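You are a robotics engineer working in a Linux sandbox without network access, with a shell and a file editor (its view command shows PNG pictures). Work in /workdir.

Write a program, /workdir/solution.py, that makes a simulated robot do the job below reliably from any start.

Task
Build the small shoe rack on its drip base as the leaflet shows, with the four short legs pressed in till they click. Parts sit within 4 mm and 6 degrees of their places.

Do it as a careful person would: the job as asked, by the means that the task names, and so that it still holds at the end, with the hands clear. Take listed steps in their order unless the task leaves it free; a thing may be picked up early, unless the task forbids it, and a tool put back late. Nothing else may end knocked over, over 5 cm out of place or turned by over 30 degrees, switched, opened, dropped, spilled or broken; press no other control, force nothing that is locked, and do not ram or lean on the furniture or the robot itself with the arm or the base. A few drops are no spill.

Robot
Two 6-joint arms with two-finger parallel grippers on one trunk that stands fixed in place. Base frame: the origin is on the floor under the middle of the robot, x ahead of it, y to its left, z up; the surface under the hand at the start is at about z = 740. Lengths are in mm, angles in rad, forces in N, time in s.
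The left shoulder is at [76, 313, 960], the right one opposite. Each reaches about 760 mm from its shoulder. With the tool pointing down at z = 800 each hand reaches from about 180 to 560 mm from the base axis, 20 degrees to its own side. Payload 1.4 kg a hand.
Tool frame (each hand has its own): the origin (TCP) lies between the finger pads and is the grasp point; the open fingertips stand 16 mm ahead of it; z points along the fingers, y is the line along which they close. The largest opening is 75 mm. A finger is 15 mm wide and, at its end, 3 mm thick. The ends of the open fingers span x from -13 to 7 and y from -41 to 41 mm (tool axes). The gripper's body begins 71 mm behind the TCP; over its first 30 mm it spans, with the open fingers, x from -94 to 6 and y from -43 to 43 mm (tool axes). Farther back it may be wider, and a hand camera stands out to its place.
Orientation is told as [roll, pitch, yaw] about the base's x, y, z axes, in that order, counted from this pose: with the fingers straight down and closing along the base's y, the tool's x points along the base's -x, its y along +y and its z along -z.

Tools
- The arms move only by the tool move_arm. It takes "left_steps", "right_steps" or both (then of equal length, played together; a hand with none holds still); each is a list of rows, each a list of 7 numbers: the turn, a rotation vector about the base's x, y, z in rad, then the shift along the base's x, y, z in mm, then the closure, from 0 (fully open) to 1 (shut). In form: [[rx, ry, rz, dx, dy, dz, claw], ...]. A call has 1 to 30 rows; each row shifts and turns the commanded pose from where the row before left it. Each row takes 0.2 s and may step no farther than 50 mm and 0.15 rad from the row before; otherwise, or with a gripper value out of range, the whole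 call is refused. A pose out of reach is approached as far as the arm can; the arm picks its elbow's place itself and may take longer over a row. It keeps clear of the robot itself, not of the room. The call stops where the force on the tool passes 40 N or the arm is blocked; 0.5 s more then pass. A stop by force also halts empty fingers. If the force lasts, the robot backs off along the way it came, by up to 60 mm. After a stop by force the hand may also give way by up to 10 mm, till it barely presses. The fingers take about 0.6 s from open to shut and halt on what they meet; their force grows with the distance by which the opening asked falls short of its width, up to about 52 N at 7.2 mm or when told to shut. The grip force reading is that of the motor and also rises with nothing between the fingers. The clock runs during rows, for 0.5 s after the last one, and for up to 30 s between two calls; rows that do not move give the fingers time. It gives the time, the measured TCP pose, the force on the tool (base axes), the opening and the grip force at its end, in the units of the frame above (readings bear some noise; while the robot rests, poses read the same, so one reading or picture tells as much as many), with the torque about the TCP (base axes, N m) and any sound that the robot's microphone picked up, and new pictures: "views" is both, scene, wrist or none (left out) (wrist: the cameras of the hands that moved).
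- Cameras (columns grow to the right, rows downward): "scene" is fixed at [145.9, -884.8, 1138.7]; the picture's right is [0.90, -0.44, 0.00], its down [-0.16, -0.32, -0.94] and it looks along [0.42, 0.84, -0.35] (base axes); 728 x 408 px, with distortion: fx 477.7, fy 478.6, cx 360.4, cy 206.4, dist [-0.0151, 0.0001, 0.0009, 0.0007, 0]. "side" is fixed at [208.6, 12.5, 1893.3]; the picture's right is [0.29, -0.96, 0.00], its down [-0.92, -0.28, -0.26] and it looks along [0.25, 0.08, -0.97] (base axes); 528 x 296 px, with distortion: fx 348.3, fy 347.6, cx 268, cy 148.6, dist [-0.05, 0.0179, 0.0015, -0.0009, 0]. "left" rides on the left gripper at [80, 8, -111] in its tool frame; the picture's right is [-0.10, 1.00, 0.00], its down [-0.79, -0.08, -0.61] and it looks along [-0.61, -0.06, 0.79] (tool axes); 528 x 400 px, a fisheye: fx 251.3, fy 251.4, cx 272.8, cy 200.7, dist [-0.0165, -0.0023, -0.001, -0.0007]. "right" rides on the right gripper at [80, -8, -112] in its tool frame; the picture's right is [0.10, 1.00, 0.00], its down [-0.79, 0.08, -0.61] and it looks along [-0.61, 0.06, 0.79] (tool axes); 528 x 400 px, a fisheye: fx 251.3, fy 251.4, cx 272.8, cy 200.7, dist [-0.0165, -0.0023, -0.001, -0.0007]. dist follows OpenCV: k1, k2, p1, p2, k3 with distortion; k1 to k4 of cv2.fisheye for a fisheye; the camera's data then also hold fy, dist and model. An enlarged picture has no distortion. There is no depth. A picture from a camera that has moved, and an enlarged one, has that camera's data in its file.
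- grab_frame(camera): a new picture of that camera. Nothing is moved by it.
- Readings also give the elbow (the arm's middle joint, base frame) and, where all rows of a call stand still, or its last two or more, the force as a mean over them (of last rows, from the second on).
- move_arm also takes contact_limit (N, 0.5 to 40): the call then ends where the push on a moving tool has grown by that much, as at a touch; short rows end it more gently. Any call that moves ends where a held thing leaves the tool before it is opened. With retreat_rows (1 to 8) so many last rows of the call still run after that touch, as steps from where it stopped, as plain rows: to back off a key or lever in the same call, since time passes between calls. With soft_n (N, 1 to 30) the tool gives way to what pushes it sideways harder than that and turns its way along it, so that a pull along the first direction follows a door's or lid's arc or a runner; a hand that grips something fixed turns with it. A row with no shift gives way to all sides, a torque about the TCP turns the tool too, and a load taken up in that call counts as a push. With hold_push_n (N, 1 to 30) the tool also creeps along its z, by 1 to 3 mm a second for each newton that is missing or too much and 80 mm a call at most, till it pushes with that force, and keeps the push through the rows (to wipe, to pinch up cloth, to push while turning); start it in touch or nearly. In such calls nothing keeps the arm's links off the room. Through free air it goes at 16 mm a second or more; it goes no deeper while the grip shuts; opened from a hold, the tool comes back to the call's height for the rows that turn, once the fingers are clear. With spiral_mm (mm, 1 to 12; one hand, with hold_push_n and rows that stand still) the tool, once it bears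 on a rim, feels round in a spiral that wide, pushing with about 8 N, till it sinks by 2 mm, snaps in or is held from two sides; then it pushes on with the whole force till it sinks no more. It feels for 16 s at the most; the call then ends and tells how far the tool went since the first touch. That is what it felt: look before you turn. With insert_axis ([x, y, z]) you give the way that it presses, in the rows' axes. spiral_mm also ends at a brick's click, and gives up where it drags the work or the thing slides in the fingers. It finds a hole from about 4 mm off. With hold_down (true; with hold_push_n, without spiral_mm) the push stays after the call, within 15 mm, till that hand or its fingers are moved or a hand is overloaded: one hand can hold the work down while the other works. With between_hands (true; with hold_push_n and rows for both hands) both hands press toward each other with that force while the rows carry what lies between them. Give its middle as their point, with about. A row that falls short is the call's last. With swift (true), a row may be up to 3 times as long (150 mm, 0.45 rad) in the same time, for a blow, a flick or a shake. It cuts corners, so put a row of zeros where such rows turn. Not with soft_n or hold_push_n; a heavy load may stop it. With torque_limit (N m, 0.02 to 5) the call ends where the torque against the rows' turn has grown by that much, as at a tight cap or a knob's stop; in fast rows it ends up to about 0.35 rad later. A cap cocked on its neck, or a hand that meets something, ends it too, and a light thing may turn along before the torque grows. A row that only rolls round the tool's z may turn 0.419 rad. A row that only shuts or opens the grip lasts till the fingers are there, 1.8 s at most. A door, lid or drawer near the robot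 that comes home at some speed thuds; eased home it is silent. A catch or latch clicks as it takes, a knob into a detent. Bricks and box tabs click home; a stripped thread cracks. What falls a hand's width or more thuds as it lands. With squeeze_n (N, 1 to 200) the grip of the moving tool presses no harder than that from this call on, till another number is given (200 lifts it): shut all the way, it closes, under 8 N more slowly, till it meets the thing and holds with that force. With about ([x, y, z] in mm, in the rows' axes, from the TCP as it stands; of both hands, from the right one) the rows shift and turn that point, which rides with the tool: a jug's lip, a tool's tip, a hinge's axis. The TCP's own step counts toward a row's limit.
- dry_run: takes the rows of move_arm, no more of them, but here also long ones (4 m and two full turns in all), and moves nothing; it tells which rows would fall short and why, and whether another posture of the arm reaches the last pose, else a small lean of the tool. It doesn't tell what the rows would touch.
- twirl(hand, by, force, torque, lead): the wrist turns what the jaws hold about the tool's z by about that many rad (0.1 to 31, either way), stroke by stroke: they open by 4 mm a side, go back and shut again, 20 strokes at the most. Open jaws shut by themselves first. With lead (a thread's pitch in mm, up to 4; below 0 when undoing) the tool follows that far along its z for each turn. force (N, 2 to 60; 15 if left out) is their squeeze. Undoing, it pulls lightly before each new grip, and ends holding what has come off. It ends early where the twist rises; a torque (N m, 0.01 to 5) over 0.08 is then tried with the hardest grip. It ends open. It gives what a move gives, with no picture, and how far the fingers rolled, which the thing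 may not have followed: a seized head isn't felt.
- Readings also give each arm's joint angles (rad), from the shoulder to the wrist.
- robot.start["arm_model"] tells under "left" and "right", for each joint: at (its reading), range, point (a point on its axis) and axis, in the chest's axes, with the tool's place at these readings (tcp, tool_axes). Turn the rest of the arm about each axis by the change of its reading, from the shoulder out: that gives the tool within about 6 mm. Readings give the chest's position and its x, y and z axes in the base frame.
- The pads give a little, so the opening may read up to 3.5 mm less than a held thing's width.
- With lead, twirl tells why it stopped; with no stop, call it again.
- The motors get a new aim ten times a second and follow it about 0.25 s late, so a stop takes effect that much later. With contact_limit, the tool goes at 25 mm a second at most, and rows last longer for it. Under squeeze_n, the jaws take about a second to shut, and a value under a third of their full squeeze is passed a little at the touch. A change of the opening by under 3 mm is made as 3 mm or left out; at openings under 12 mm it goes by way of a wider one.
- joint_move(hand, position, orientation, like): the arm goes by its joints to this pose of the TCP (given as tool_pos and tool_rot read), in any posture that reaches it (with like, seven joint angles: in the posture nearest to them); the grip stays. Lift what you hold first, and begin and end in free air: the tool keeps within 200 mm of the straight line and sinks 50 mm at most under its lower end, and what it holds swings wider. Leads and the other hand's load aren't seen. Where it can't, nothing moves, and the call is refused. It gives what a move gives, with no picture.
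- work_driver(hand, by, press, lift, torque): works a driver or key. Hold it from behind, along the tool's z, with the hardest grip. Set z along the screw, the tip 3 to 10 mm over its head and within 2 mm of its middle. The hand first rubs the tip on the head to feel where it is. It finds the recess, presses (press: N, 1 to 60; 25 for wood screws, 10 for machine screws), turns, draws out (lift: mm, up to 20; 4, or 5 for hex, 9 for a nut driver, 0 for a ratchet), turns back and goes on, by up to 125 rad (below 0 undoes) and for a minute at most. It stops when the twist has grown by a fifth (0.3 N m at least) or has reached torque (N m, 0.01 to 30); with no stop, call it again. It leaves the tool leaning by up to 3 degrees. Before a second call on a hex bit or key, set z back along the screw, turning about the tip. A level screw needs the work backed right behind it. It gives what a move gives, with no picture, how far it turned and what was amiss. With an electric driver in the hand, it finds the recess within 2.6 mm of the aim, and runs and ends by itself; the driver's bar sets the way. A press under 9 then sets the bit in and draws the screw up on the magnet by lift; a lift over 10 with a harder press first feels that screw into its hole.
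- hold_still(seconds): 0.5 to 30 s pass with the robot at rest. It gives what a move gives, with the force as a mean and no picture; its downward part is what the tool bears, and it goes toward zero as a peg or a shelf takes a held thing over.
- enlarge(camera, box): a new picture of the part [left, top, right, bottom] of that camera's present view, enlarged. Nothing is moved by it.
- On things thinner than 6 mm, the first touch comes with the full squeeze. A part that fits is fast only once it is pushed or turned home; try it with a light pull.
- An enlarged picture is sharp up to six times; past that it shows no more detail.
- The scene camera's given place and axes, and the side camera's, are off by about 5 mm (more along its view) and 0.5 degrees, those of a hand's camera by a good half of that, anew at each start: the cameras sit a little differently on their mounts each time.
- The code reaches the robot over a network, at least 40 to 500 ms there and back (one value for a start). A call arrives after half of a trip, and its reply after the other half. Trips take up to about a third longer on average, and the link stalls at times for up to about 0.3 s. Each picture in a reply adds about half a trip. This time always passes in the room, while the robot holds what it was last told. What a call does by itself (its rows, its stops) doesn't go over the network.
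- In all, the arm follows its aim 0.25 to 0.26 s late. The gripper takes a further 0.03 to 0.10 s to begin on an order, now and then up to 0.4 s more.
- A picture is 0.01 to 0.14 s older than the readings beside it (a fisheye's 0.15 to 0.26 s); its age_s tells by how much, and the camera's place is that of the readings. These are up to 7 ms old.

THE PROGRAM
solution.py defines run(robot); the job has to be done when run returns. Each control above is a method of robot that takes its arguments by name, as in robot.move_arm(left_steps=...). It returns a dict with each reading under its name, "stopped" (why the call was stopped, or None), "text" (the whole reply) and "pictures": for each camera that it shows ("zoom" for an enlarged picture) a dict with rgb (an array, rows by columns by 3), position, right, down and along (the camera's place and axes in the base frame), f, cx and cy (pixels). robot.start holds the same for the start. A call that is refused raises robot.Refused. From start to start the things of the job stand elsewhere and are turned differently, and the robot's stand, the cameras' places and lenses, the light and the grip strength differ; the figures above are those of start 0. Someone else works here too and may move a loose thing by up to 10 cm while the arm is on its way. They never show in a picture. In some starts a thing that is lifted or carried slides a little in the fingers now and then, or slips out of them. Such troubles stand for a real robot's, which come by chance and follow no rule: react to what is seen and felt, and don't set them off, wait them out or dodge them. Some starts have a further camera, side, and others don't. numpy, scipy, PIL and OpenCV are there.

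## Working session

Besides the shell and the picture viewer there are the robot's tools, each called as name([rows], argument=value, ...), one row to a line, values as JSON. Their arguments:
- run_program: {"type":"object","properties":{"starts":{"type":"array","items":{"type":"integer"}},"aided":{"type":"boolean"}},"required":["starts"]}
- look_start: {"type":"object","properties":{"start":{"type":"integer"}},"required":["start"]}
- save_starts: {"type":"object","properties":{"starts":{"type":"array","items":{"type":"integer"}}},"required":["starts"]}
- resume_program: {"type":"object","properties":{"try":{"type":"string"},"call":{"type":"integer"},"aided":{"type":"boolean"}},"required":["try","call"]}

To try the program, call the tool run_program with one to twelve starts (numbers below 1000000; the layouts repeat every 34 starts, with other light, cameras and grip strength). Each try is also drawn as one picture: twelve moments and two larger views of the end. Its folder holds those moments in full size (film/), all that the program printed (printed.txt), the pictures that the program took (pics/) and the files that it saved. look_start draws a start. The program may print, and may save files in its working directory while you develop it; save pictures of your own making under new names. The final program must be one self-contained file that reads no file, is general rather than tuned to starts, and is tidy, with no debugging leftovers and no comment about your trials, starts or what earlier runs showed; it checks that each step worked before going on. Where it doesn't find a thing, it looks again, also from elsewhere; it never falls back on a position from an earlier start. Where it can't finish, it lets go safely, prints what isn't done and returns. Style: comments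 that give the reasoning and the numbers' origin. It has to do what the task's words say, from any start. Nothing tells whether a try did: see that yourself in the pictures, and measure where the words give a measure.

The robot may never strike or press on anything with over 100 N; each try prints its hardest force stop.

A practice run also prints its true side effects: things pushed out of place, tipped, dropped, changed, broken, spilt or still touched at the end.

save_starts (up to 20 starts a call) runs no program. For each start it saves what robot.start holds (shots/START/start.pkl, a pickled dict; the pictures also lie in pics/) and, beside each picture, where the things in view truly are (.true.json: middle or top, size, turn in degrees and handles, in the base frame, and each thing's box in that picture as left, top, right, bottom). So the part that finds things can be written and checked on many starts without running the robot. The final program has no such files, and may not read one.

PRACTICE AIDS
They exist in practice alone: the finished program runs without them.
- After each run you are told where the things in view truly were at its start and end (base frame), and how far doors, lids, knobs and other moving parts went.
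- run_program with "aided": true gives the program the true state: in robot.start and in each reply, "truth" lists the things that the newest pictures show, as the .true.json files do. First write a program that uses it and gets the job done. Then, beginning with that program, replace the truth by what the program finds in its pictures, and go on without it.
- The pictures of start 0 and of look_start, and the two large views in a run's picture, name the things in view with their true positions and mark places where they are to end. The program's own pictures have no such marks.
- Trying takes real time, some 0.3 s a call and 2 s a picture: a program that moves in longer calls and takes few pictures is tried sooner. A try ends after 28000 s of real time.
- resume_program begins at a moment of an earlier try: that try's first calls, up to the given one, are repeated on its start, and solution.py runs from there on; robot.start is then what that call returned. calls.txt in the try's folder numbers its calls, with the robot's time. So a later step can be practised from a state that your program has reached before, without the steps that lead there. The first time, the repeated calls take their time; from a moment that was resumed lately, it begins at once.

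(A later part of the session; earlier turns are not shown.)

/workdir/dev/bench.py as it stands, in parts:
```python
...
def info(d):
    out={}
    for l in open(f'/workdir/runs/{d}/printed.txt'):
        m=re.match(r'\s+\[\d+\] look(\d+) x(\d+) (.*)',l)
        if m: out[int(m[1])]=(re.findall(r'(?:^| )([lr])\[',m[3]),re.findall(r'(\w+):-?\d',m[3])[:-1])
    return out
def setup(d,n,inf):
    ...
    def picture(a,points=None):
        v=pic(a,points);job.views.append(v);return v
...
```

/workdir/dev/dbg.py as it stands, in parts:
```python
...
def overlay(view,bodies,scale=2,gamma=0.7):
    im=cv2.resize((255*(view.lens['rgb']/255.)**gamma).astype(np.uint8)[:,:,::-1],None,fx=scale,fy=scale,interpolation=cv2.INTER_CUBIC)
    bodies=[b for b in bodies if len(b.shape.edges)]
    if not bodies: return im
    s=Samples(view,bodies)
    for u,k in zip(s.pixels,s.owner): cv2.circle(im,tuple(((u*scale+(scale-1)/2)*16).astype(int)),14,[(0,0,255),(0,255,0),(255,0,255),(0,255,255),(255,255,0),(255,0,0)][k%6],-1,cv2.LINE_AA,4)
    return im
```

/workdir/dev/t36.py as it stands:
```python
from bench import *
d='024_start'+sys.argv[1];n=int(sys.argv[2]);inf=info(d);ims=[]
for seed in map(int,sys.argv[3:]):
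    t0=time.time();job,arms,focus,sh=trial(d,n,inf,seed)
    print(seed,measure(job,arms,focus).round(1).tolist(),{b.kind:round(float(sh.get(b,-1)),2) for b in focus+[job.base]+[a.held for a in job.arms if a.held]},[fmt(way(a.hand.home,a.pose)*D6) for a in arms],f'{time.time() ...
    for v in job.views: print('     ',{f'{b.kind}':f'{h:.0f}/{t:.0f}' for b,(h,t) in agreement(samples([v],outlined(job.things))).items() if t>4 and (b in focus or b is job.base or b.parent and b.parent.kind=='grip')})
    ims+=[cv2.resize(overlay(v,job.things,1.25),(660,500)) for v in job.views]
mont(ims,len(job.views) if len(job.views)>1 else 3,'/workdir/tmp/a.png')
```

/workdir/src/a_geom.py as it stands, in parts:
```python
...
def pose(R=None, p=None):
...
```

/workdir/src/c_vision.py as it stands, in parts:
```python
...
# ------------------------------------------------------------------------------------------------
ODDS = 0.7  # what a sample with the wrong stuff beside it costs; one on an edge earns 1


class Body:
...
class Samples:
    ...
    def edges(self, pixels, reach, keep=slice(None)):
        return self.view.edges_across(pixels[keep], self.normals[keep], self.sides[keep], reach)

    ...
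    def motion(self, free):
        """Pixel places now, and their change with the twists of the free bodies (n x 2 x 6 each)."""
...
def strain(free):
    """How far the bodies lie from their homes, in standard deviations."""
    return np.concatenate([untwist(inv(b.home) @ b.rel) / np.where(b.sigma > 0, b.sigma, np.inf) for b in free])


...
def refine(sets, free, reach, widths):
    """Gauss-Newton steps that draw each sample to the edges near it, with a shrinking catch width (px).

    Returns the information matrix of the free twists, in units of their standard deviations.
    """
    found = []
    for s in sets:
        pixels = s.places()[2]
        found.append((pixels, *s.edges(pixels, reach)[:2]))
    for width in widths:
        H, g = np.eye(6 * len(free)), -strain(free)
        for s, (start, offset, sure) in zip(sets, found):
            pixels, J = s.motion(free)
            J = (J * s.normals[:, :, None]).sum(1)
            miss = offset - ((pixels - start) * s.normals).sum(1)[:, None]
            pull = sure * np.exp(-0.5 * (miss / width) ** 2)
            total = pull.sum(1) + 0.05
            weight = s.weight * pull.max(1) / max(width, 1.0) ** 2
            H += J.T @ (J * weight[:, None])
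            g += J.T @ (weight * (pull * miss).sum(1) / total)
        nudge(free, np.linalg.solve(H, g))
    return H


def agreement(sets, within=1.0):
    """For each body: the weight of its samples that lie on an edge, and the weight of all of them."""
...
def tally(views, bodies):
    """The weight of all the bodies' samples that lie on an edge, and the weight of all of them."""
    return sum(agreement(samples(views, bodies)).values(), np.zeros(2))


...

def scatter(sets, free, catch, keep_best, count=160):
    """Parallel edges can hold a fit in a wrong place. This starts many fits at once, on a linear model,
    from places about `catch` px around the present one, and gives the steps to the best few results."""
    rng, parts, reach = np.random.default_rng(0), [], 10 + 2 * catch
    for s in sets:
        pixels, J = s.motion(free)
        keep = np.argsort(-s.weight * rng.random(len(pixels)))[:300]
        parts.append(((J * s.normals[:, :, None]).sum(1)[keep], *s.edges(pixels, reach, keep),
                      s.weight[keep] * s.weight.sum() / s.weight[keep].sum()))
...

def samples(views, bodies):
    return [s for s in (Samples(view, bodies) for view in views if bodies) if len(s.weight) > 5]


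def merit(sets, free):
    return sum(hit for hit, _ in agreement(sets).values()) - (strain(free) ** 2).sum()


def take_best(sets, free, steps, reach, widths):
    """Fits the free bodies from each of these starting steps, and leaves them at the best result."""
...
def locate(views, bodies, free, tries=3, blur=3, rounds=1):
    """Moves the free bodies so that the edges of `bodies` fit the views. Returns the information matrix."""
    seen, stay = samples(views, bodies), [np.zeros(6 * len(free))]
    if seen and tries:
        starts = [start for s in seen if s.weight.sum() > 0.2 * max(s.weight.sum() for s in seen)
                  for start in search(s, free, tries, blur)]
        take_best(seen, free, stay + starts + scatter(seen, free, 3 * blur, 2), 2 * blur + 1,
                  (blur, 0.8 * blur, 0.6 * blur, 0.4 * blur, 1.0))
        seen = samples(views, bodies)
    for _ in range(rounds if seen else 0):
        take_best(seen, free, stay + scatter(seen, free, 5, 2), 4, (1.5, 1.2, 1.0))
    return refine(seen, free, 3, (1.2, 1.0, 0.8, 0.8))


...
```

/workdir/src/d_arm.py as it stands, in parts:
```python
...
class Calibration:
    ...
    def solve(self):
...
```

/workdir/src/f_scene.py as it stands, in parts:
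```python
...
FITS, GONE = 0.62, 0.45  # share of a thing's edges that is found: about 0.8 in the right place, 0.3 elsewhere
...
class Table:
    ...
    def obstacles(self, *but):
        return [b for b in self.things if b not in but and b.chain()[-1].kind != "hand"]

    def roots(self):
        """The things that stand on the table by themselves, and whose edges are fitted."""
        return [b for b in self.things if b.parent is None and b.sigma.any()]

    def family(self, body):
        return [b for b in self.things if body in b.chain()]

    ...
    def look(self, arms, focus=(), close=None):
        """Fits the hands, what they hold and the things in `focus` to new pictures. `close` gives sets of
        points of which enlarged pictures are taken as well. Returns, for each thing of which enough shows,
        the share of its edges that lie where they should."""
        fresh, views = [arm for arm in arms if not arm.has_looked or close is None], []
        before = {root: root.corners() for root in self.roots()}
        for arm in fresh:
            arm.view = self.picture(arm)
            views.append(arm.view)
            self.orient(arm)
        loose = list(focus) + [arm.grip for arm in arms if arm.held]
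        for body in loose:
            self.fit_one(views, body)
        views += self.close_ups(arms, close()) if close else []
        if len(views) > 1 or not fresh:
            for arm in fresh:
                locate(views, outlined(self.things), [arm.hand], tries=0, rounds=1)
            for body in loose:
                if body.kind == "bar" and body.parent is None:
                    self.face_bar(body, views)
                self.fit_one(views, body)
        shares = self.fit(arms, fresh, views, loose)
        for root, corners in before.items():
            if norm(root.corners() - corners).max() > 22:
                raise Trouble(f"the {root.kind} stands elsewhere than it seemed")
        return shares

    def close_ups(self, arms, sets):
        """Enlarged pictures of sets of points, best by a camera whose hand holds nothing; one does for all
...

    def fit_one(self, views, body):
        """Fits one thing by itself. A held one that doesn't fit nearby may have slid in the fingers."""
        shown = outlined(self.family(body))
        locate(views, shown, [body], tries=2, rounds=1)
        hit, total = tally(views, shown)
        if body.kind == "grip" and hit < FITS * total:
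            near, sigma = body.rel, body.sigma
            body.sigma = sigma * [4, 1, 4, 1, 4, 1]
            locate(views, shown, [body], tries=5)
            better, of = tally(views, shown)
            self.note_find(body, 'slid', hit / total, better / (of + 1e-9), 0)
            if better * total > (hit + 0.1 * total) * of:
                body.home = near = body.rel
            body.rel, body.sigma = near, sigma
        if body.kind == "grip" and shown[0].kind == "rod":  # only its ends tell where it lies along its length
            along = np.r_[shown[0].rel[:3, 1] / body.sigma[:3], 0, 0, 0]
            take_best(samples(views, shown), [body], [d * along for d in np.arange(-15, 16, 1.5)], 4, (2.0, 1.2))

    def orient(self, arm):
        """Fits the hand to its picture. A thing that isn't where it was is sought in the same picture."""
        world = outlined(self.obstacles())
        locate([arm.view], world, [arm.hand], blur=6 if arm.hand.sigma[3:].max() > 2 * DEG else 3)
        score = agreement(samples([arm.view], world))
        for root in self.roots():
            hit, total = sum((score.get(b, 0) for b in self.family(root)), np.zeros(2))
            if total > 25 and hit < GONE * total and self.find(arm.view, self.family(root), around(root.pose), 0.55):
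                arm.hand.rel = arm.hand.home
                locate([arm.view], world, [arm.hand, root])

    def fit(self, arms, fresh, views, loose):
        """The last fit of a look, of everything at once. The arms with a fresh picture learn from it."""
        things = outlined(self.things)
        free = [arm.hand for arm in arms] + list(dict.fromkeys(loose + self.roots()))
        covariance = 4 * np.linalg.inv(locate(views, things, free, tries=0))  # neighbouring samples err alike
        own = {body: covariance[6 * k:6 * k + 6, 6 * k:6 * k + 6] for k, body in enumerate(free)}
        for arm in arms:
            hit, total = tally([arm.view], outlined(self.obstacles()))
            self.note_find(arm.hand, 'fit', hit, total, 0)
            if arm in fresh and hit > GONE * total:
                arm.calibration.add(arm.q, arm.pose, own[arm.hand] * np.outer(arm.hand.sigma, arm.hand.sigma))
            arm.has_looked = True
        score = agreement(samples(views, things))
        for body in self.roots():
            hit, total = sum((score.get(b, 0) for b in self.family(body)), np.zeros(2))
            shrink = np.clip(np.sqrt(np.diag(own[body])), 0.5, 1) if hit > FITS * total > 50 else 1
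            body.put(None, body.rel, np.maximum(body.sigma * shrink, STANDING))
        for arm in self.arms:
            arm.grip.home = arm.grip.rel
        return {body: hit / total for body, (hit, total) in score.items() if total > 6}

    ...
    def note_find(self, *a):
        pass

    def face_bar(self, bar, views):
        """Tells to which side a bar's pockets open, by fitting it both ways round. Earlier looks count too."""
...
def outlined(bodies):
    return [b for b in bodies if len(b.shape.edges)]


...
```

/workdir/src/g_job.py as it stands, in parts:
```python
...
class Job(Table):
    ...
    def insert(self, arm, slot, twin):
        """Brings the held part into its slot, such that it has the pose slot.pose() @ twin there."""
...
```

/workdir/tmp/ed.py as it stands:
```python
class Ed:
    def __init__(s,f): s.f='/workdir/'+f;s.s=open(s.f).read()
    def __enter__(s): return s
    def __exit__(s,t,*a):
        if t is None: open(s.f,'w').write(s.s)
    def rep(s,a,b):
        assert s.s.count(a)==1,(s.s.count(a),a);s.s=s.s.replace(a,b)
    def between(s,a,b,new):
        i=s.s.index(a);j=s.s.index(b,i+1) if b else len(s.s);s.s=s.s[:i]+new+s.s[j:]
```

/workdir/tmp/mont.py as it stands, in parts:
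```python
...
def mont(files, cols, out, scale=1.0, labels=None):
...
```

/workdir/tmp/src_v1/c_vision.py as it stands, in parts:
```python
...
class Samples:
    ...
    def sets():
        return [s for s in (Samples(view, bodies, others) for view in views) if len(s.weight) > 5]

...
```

View /workdir/tmp/a.png

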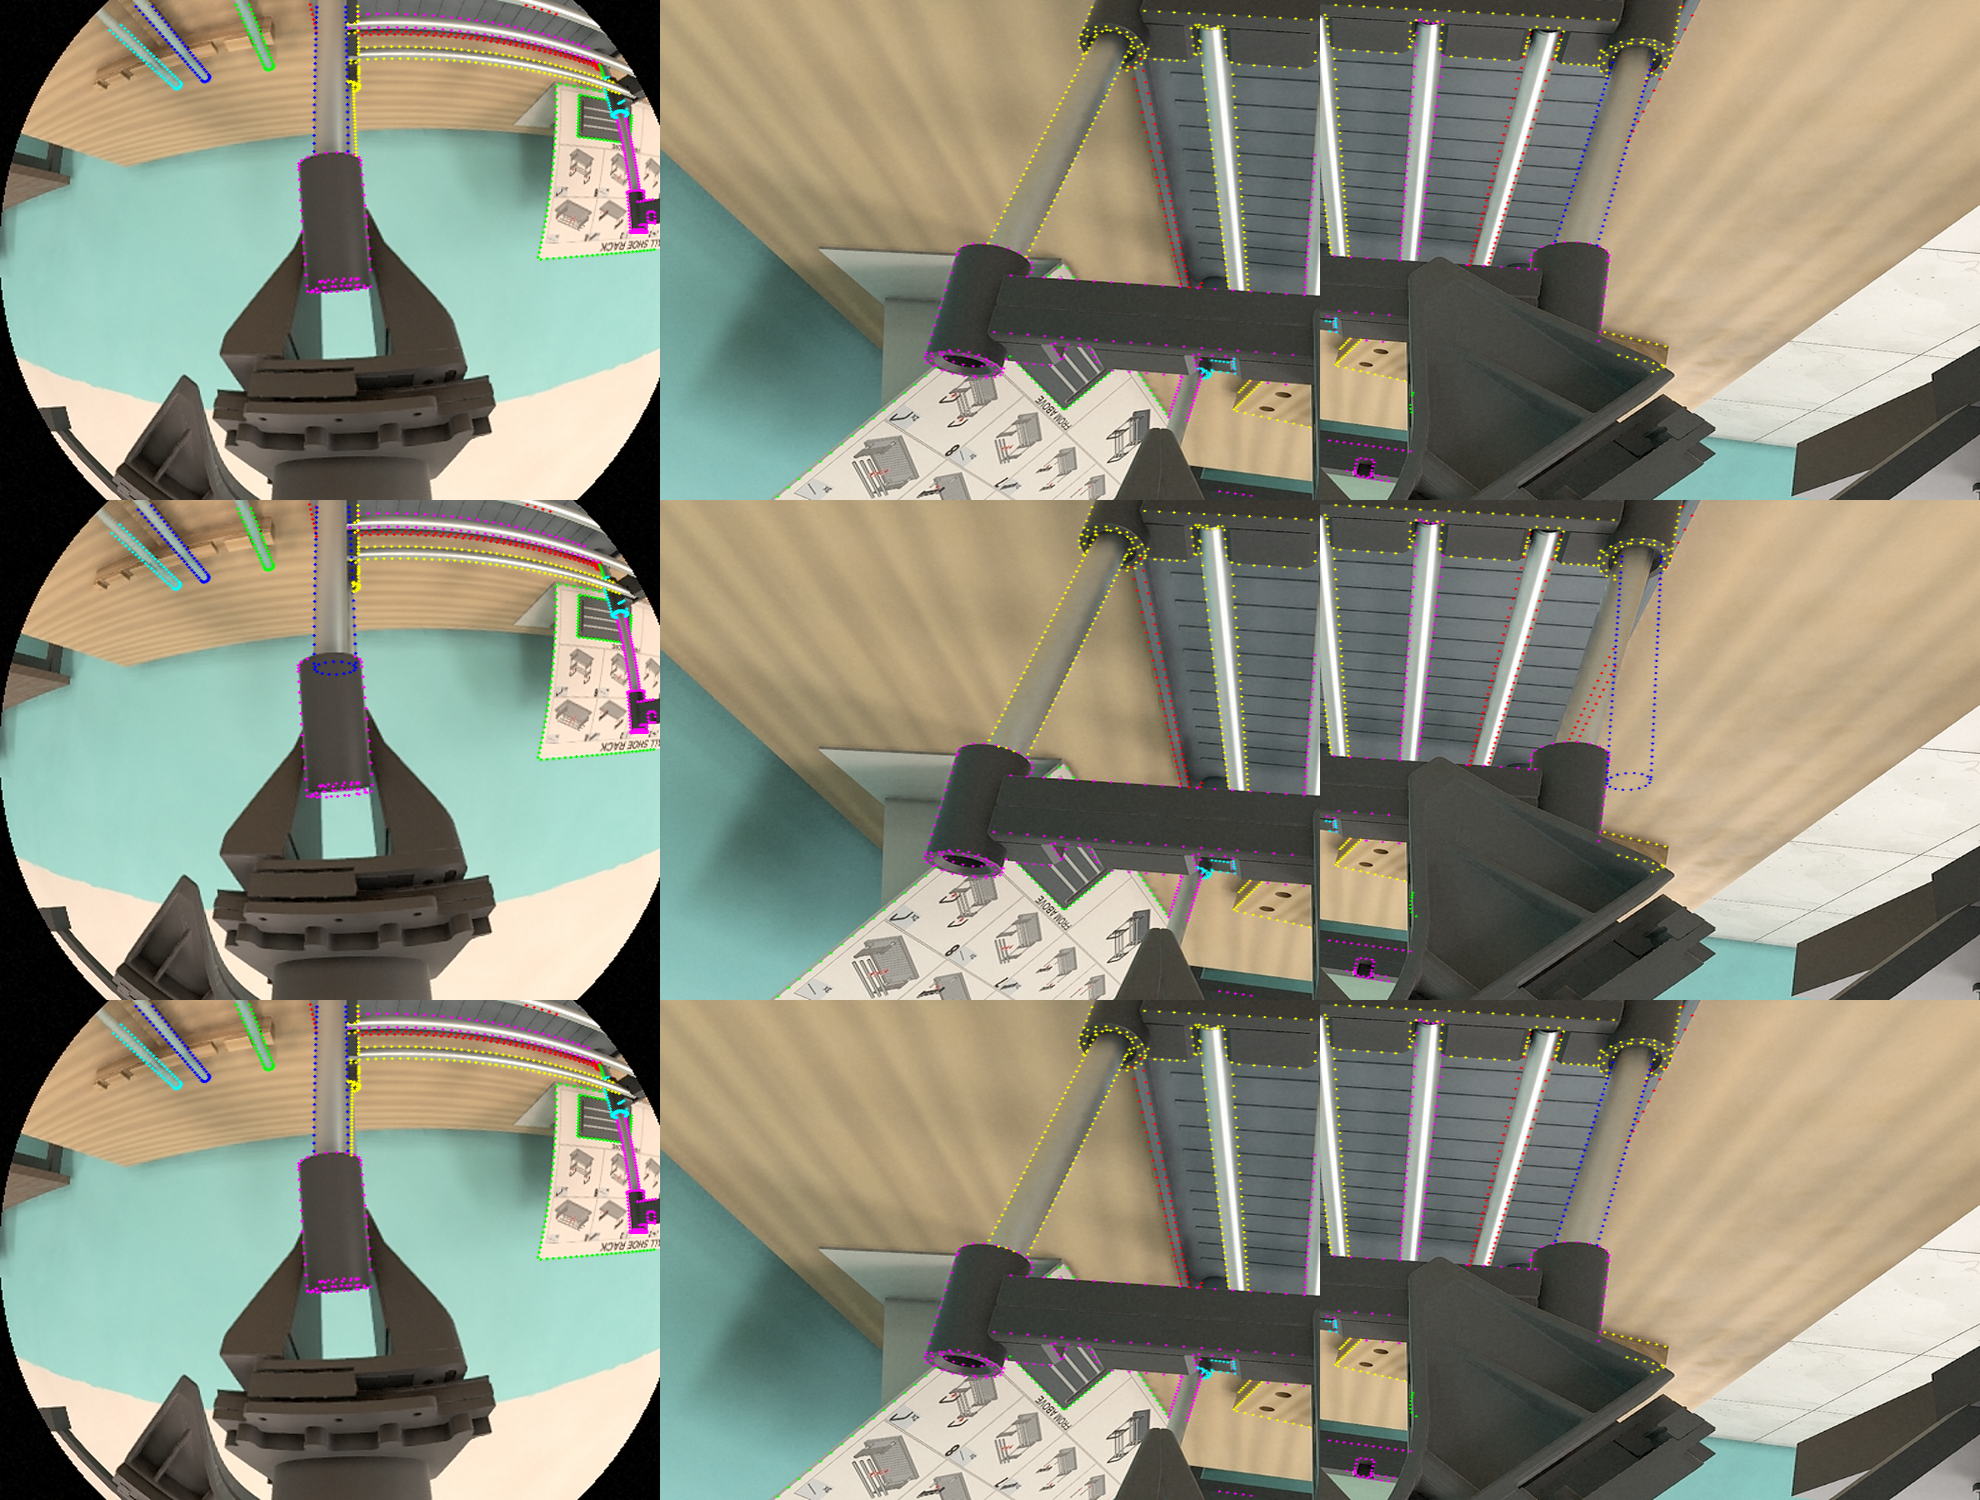

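```bash
cd /workdir && python3 - <<'E'
import sys;sys.path.insert(0,'/workdir/tmp')
from ed import Ed
with Ed('src/c_vision.py') as e:
    e.rep("one on an edge earns 1\n","one on an edge earns 1\nTRUST = 0.3  # neighbouring samples err alike, so each counts as this much of a measurement good to 1 px\n")
    e.rep("weight = s.weight * pull.max(1) / max(width, 1.0) ** 2","weight = TRUST * s.weight * pull.max(1) / max(width, 1.0)")
    e.between("def scatter","def samples(",'''def surprise(strains):
    """What it costs a fit to lie so far from the homes. Now and then a thing is far off, so it grows slowly."""
    return 10 * np.log1p((strains.reshape(strains.shape[:-1] + (-1, 6)) ** 2).sum(-1) / 6).sum(-1)


def scatter(sets, free, catch, keep_best, count=160):
    """Parallel edges can hold a fit in a wrong place. This starts many fits at once, on a linear model,
    and gives the steps to the best few results. They start about `catch` px around the present place;
    with two cameras, most of them along the ways that one of the two can't tell."""
    rng, parts, reach = np.random.default_rng(0), [], 10 + 2 * catch
    for s in sets:
        pixels, J = s.motion(free)
        keep = np.argsort(-s.weight * rng.random(len(pixels)))[:300]
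        parts.append(((J * s.normals[:, :, None]).sum(1)[keep], *s.edges(pixels, reach, keep),
                      s.weight[keep] * s.weight.sum() / s.weight[keep].sum(), np.full(len(keep), s.view.eye is sets[0].view.eye)))
    J, offset, sure, odds, weight, first = (np.concatenate(part).astype(np.float32) for part in zip(*parts))
    offset, sure = (np.ascontiguousarray(part.T[:, None]) for part in (offset, sure))
    table = np.arange(-reach, reach + 0.1, 0.5, dtype=np.float32)[:, None]
    now, one, rows = strain(free), np.eye(6 * len(free)), np.arange(len(J))
    scale = J.T @ (J * weight[:, None]) / weight.sum()
    held = [0] + [J.T @ (J * (weight * part)[:, None]) / 100 for part in (first, 1 - first) if not first.all()]
    steps = np.concatenate([rng.normal(size=(count // len(held), len(one)))
                            @ np.linalg.cholesky(np.linalg.inv(one / 1.8**2 + scale / catch**2 + H)).T for H in held])
    steps *= np.linspace(0, 1, len(steps))[rng.permutation(len(steps)), None] ** 0.3
    for width in (0.6 * catch, 0.4 * catch, 2.2, 1.6, 1.2, 1.0, 1.0, None):
        moves = (steps @ J.T).astype(np.float32)
        # What each sample earns, and where it is drawn to, is tabled by its move in half pixels.
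        pull = np.minimum(3 * sure, 1) * np.exp(-0.5 * ((offset - table) / (width or 1.0)) ** 2)
        at = np.clip(2 * (moves + reach) + 0.5, 0, 4 * reach).astype(int)
        hold = weight * pull.max(0)[at, rows]
        if width:
            hold *= TRUST / width
            g = (hold * (((pull * offset).sum(0) / (pull.sum(0) + 1e-6))[at, rows] - moves)) @ J - now - steps
            steps = steps + np.linalg.solve(one + (J.T * hold[:, None]) @ J, g[..., None])[..., 0]
    score, best = hold.sum(1) - ODDS * odds[rows, at // 2] @ weight - surprise(now + steps), []
    while len(best) < keep_best and np.isfinite(score).any():
        best.append(steps[score.argmax()])
        score[(((steps - best[-1]) @ scale) * (steps - best[-1])).sum(1) < 1.0] = -np.inf
    return best


''')
    e.rep("- (strain(free) ** 2).sum()","- surprise(strain(free))")
    e.rep("take_best(seen, free, stay + starts + scatter(seen, free, 3 * blur, 2), 2 * blur + 1,","take_best(seen, free, stay + [-strain(free)] + starts + scatter(seen, free, 3 * blur, 2), 2 * blur + 1,")
with Ed('src/f_scene.py') as e:
    e.between("        loose = list(focus) + [arm.grip for arm in arms if arm.held]","        shares = self.fit(",'''        views += self.close_ups(arms, close()) if close else []
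        for arm in arms:
            own = [view for view in views if view.eye is arm.eye]
            if any(view is not arm.view for view in own):
                locate(own, outlined(self.obstacles()), [arm.hand], tries=0)
        loose = list(focus) + [arm.grip for arm in arms if arm.held]
        for body in loose:
            if body.kind == "bar" and body.parent is None and len(views) > 1:
                self.face_bar(body, views)
            self.fit_one(views, body)
        for arm in arms:
            if arm.held and len(arms) > 1:  # the other camera sees what this one can't tell
                locate(views, outlined(self.things), [arm.hand], tries=2)
                self.fit_one(views, arm.grip)
''')
    e.rep("covariance = 4 * np.linalg.inv(locate(views, things, free, tries=0))  # neighbouring samples err alike","covariance = np.linalg.inv(locate(views, things, free, tries=0, rounds=2))")
    e.rep('''        score = agreement(samples([arm.view], world))
        for root in self.roots():
            hit, total = sum((score.get(b, 0) for b in self.family(root)), np.zeros(2))
            if total > 25''','''        hit, total = tally([arm.view], world)
        if hit < FITS * total:
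            self.widen([arm.view], world, arm.hand, 2.5)
        score = agreement(samples([arm.view], world))
        for root in self.roots():
            hit, total = sum((score.get(b, 0) for b in self.family(root)), np.zeros(2))
            if total > 25''')
    e.between("    def fit_one(","        if body.kind == \"grip\" and shown[0]",'''    def widen(self, views, shown, body, factor):
        """Seeks a body that fits badly farther around its home, and keeps the result if it is clearly better."""
        near, sigma, (hit, total) = body.rel, body.sigma, tally(views, shown)
        body.rel, body.sigma = body.home, sigma * factor
        locate(views, shown, [body], tries=4, blur=6)
        locate(views, shown, [body], tries=2)
        better, of = tally(views, shown)
        self.note_find(body, 'wide', hit, total, better / (of + 1e-9))
        if better * total > (hit + 0.08 * total) * of and better > hit:
            body.home = near = body.rel
        body.rel, body.sigma = near, sigma

    def fit_one(self, views, body):
        """Fits one thing by itself. A held one that doesn't fit nearby may have slid in the fingers."""
        shown = outlined(self.family(body))
        locate(views, shown, [body], tries=2)
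        hit, total = tally(views, shown)
        if body.kind == "grip" and hit < (FITS - 0.05) * total:
            self.widen(views, shown, body, np.array([4, 1, 4, 1, 4, 1]))
''')
E
export OMP_NUM_THREADS=1 OPENBLAS_NUM_THREADS=1; (for a in "1 32" "1 33" "25 50" "25 54" "7 64" "1 64" ; do echo $a; python3 dev/t36.py $a 0 1 2 | grep -v '^  '; done > tmp/o1 &  for a in "1 68" "1 54" "7 9" "25 12" "1 9" "25 21" "25 22"; do echo $a; python3 dev/t36.py $a 0 1 2 | grep -v '^  '; done > tmp/o2; wait); cat tmp/o1 tmp/o2 | cut -c1-150
```

```text
1 32
0 [[-4.0, 41.0, 65.6], [3.9, -44.7, 50.4]] {'bar': 0.61, 'base': 0.59, 'rod': 0.64} ['[-0.8 1.1 -0.1 0.1 -0.0 0.2]', '[0.0 -0.5 -0.2 0.0 0.3 -0.1]'] 4
1 [[-3.2, 40.0, 62.1], [3.1, -44.5, 50.4]] {'bar': 0.62, 'base': 0.57, 'rod': 0.63} ['[5.0 3.6 -1.8 0.4 -0.1 1.0]', '[4.1 -5.3 -3.7 -1.5 0.9 0.1]'] 5.
2 [[-3.1, 39.8, 62.0], [2.9, -45.8, 51.0]] {'bar': 0.61, 'base': 0.59, 'rod': 0.64} ['[-6.1 0.4 -1.4 0.3 1.6 -0.4]', '[-2.9 0.7 3.6 -0.6 0.2 1.1]'] 6.
1 33
0 [[-3.6, 37.9, 57.6], [4.1, -42.5, 53.1]] {'bar': 0.63, 'base': 0.57, 'rod': 0.75} ['[-0.1 0.6 0.1 0.0 0.0 0.1]', '[-0.3 -0.3 -1.3 0.0 0.2 -0.1]'] 4.
1 [[-3.8, 39.3, 61.3], [4.2, -41.8, 52.6]] {'bar': 0.62, 'base': 0.58, 'rod': 0.81} ['[-7.9 2.2 0.3 -0.3 0.2 -0.1]', '[-0.0 -0.4 -1.3 0.0 0.2 -0.1]'] 
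2 [[-4.7, 40.8, 62.0], [5.1, -42.5, 53.0]] {'bar': 0.62, 'base': 0.56, 'rod': 0.79} ['[2.7 -2.2 -0.6 -0.4 0.6 0.9]', '[-0.4 -0.2 -1.2 0.0 0.2 -0.2]'] 
25 50
0 [[5.5, -40.9, 38.4], [-6.0, 46.8, 42.1]] {'bar': -1.0, 'base': 0.7, 'rod': 0.74} ['[0.7 0.1 0.5 -0.0 -0.1 -0.0]', '[-2.2 -0.9 -0.7 0.1 0.4 -0.2]'] 2
1 [[5.5, -40.9, 38.2], [-6.0, 46.8, 42.1]] {'bar': -1.0, 'base': 0.69, 'rod': 0.74} ['[1.4 5.9 3.0 0.1 0.3 -0.4]', '[-2.2 -1.1 -0.7 0.1 0.4 -0.2]'] 1.
2 [[5.6, -40.3, 39.2], [-6.1, 46.1, 42.5]] {'bar': -1.0, 'base': 0.66, 'rod': 0.74} ['[2.8 -4.1 -2.8 0.5 0.1 0.0]', '[-2.2 -0.7 -0.7 0.1 0.4 -0.1]'] 1
25 54
0 [[-5.6, 0.3, 67.9], [5.7, -2.5, 50.5]] {'bar': 0.72, 'base': 0.62, 'rod': 0.6} ['[-0.5 0.6 -1.5 -0.1 -0.2 0.1]', '[-1.2 0.1 -0.0 0.0 -0.1 0.0]'] 5.7
1 [[-6.1, 0.1, 67.7], [6.1, -1.5, 49.6]] {'bar': 0.71, 'base': 0.63, 'rod': 0.59} ['[-4.7 -0.1 4.6 0.2 -1.3 0.3]', '[-0.5 1.8 5.4 0.7 0.4 -0.3]'] 5.9s
2 [[-5.6, 0.2, 67.8], [5.7, -2.3, 50.4]] {'bar': 0.72, 'base': 0.61, 'rod': 0.59} ['[-5.9 0.1 -0.6 -0.1 -0.4 -1.1]', '[-1.2 0.3 -0.6 -0.2 -0.8 -0.5]']
7 64
0 [[9.3, 0.9, 56.0], [-10.0, 2.9, 70.4]] {'bar': -1.0, 'base': 0.73, 'rod': 0.73} ['[-0.5 -0.2 1.0 0.1 0.0 -0.1]', '[-1.5 -0.3 1.5 0.1 -0.1 -0.1]'] 3.
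1 [[8.3, -1.0, 54.0], [-10.2, 1.7, 71.0]] {'bar': -1.0, 'base': 0.76, 'rod': 0.7} ['[2.7 -1.6 2.0 -0.4 0.1 -1.0]', '[-1.8 4.8 -1.5 -0.0 0.0 0.9]'] 2.9
2 [[10.9, 1.1, 57.2], [-10.3, 2.2, 71.2]] {'bar': -1.0, 'base': 0.67, 'rod': 0.72} ['[-1.0 0.3 2.0 1.4 -0.2 -0.4]', '[0.6 -3.0 -5.7 0.6 0.5 -0.0]'] 3.
1 64
0 [[6.2, -1.7, 35.2], [-3.8, 1.9, 41.4]] {'bar': -1.0, 'base': 0.81, 'rod': 0.87} ['[-0.2 0.2 0.9 0.2 -0.2 0.0]', '[-0.2 -1.2 -0.5 0.2 -0.0 -0.2]'] 2.
1 [[6.2, -2.0, 34.8], [-3.8, 2.0, 41.4]] {'bar': -1.0, 'base': 0.81, 'rod': 0.87} ['[2.8 -0.3 1.1 -0.7 -0.2 -0.5]', '[-0.4 -1.2 -0.5 0.2 -0.0 -0.2]'] 
2 [[6.3, -1.5, 35.4], [-3.8, 1.7, 41.5]] {'bar': -1.0, 'base': 0.8, 'rod': 0.88} ['[-0.3 -0.4 1.1 1.4 -0.1 -1.0]', '[-0.4 -1.2 -0.5 0.2 -0.0 -0.2]'] 2
1 68
0 [[-4.7, 37.7, 67.5], [6.9, -44.1, 52.5]] {'bar': 0.81, 'base': 0.69, 'rod': 0.73} ['[0.4 -1.0 1.4 -0.0 0.2 0.2]', '[-2.0 -1.1 1.3 0.1 0.1 0.1]'] 3.0
1 [[-5.2, 37.5, 67.3], [6.9, -44.0, 52.5]] {'bar': 0.82, 'base': 0.68, 'rod': 0.71} ['[-0.5 1.0 3.0 0.4 0.1 0.3]', '[-1.2 -0.5 -1.4 0.4 0.3 0.1]'] 3.2
2 [[-5.8, 37.6, 67.6], [7.0, -44.2, 52.4]] {'bar': 0.81, 'base': 0.68, 'rod': 0.7} ['[1.1 -0.6 0.5 0.3 0.3 -0.7]', '[-5.9 0.4 4.4 0.8 0.9 -1.0]'] 3.3s
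1 54
0 [[-2.9, -0.5, 129.4], [-0.7, -0.8, 123.5]] {'post': 0.81, 'base': 0.72, 'bar': 0.66} ['[-0.4 0.5 0.6 0.1 -0.6 0.2]', '[-0.8 1.2 -0.4 0.1 -0.3 0.1]']
1 [[-3.1, -0.5, 129.3], [-0.8, -0.9, 123.4]] {'post': 0.8, 'base': 0.72, 'bar': 0.64} ['[-3.8 2.5 5.1 -0.5 -0.7 -0.1]', '[-0.2 0.9 -0.6 0.1 -0.3 0.2]'
2 [[-3.2, -0.4, 129.3], [-0.6, -0.8, 123.6]] {'post': 0.82, 'base': 0.72, 'bar': 0.66} ['[-1.7 4.6 1.9 0.5 -0.5 -0.5]', '[-0.4 0.8 -0.5 0.1 -0.3 0.2]'
7 9
0 [[-28.4, 14.6, 48.7]] {'holder': 0.7, 'leg': 0.78, 'base': 0.9} ['[-2.4 10.1 0.4 0.2 0.1 1.3]'] 1.3s
1 [[-28.4, 14.6, 48.7]] {'holder': 0.69, 'leg': 0.78, 'base': 0.91} ['[-3.2 -0.5 9.8 -1.6 -2.1 2.3]'] 1.3s
2 [[-28.4, 14.6, 48.7]] {'holder': 0.7, 'leg': 0.78, 'base': 0.91} ['[0.0 0.1 -0.0 -0.0 0.0 -0.0]'] 2.2s
25 12
0 [[-22.8, 28.9, 50.2]] {'holder': 0.57, 'leg': 0.7, 'base': 0.63} ['[-5.6 16.0 -2.8 -0.1 0.8 3.0]'] 1.7s
1 [[-22.9, 28.9, 37.6]] {'holder': 0.37, 'leg': 0.87, 'base': 0.58} ['[-0.1 -0.2 0.5 -0.3 0.5 -0.0]'] 1.9s
2 [[-22.9, 28.9, 50.1]] {'holder': 0.59, 'leg': 0.69, 'base': 0.61} ['[-0.1 0.4 -0.0 -0.0 0.0 -0.0]'] 1.8s
1 9
0 [[1.4, 0.1, 88.0]] {'holder': 0.62, 'leg': 0.88, 'base': -1.0} ['[-3.2 -0.7 -0.0 -1.3 -0.1 0.5]'] 1.1s
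1 [[1.4, 0.1, 88.0]] {'holder': 0.64, 'leg': 0.88, 'base': -1.0} ['[10.1 -8.3 9.9 -0.7 -3.4 1.3]'] 1.0s
2 [[1.4, 0.1, 88.0]] {'holder': 0.62, 'leg': 0.88, 'base': -1.0} ['[-0.0 0.0 0.0 0.0 0.0 0.0]'] 2.1s
25 21
0 [[-145.6, -62.0, 40.9]] {'base': 0.75, 'leg': 0.83} ['[0.0 0.2 0.2 0.0 -0.0 0.1]', '[-0.3 -2.0 1.9 0.0 0.0 -0.3]'] 3.0s
1 [[-145.5, -62.0, 41.0]] {'base': 0.75, 'leg': 0.83} ['[-0.0 -0.0 -0.0 -0.0 -0.0 0.0]', '[-0.7 0.0 -9.1 -0.9 0.2 -1.3]'] 2.9s
2 [[-151.5, -67.8, 39.4]] {'base': 0.72, 'leg': 0.56} ['[-0.1 0.3 0.3 0.0 -0.1 0.1]', '[-7.6 10.9 -3.5 -0.7 -1.8 -2.0]'] 2.7s
25 22
0 [[-147.5, -71.8, 37.0]] {'base': 0.7, 'leg': 0.61} ['[0.1 0.1 0.0 0.0 0.0 0.0]', '[0.3 -0.5 0.4 -0.0 -0.0 -0.1]'] 2.2s
1 [[-147.6, -71.8, 36.4]] {'base': 0.71, 'leg': 0.63} ['[0.0 0.1 0.0 0.0 0.0 0.0]', '[0.4 -0.5 0.3 -0.0 -0.0 -0.1]'] 3.9s
2 [[-147.6, -71.8, 36.6]] {'base': 0.7, 'leg': 0.65} ['[0.2 -0.1 -0.1 0.0 0.0 -0.0]', '[0.3 -0.5 0.4 -0.0 -0.0 -0.1]'] 2.1s
```

```bash
cd /workdir && export OMP_NUM_THREADS=1 OPENBLAS_NUM_THREADS=1; python3 dev/t36.py 1 32 1
```

```text
1 [[-3.2, 40.0, 62.1], [3.1, -44.5, 50.4]] {'bar': 0.62, 'base': 0.57, 'rod': 0.63} ['[5.0 3.6 -1.8 0.4 -0.1 1.0]', '[4.1 -5.3 -3.7 -1.5 0.9 0.1]'] 6.1s
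      {'base': '28/86', 'rod': '23/27', 'bar': '23/35'}
      {'base': '108/141', 'rod': '21/39', 'bar': '44/76'}
      {'base': '36/80', 'rod': '8/19', 'bar': '64/86'}
      {'base': '32/52', 'rod': '21/31', 'bar': '103/161'}
```

View /workdir/tmp/a.png

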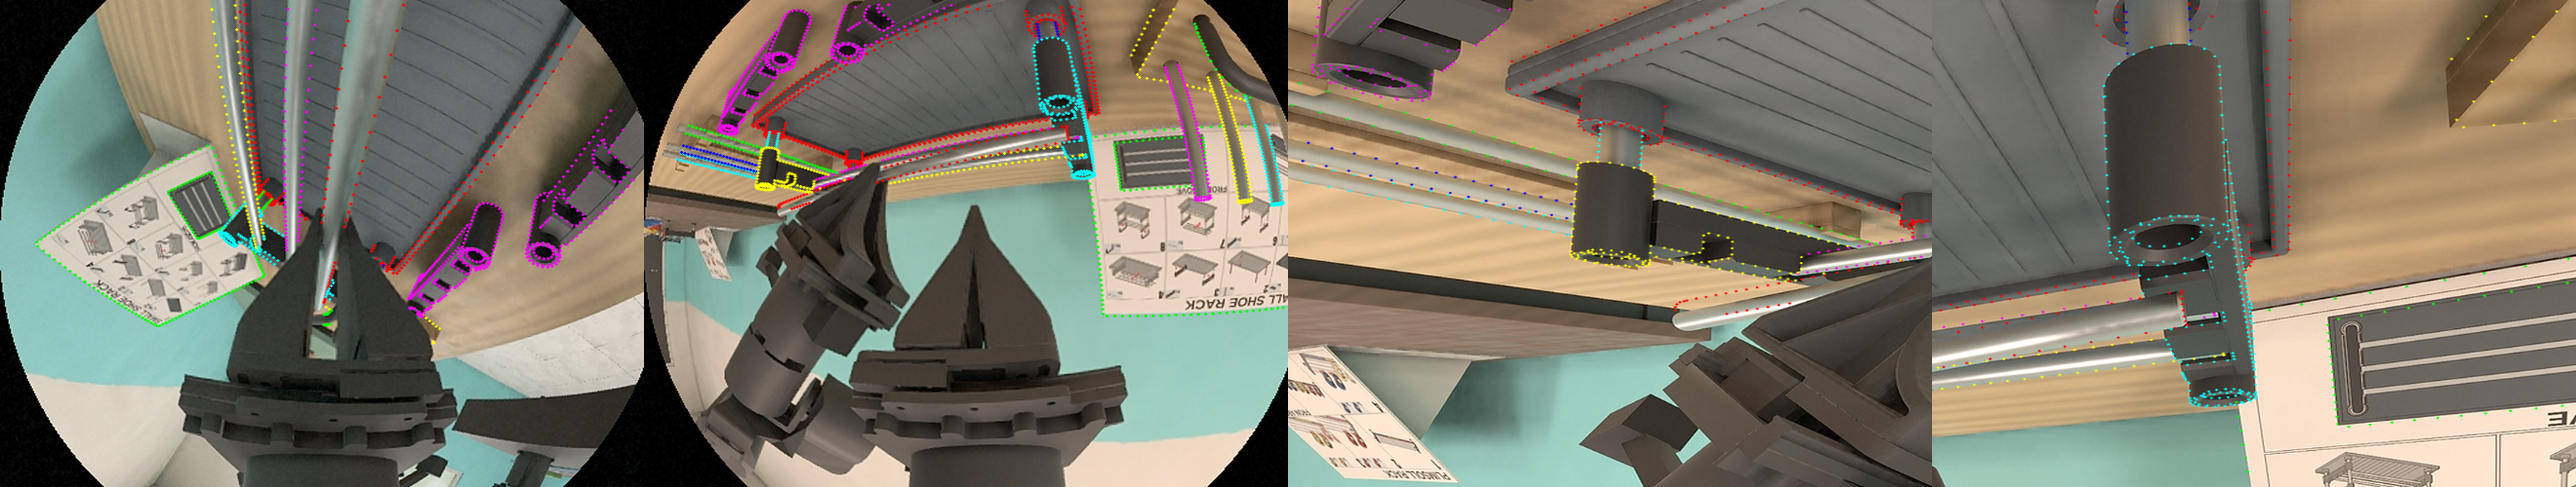

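```bash
cd /workdir && export OMP_NUM_THREADS=1 OPENBLAS_NUM_THREADS=1; cat > dev/t37.py <<'E'
from bench import *
d='024_start'+sys.argv[1];n=int(sys.argv[2]);job,arms,focus,close=setup(d,n,info(d));a=arms[0];v=job.picture(a);ims=[];P=a.pose.copy()
W=outlined(job.obstacles())
for name,world in (('all',W),('no card',[b for b in W if b.kind!='card']),('base',[job.base])):
    a.hand.rel=P;locate([v],world,[a.hand],tries=5);locate([v],world,[a.hand],tries=5)
    print(name,fmt(way(P,a.pose)*D6),[f'{b.kind}{h:.0f}/{t:.0f}' for b,(h,t) in agreement(samples([v],W)).items() if t>3]);ims.append(overlay(v,job.things,2.2)[:700,60:])
mont(ims[::2],2,'/workdir/tmp/a.png')
E
python3 dev/t37.py 1 32
```

```text
all [-0.8 0.3 -0.1 0.1 -0.0 0.3] ['base33/83', 'card45/48', 'bar41/88', 'leg1/4', 'rod18/37', 'rod17/55', 'bar35/75', 'bar24/34']
no card [-0.8 0.2 -0.1 0.1 -0.0 0.2] ['base32/83', 'card44/48', 'bar41/88', 'leg0/4', 'rod18/37', 'rod17/56', 'bar34/75', 'bar25/35']
base [-0.4 0.2 -0.0 0.1 0.1 0.1] ['base34/82', 'card37/48', 'bar39/88', 'leg1/4', 'rod16/36', 'rod17/54', 'bar31/75', 'bar23/33']
```

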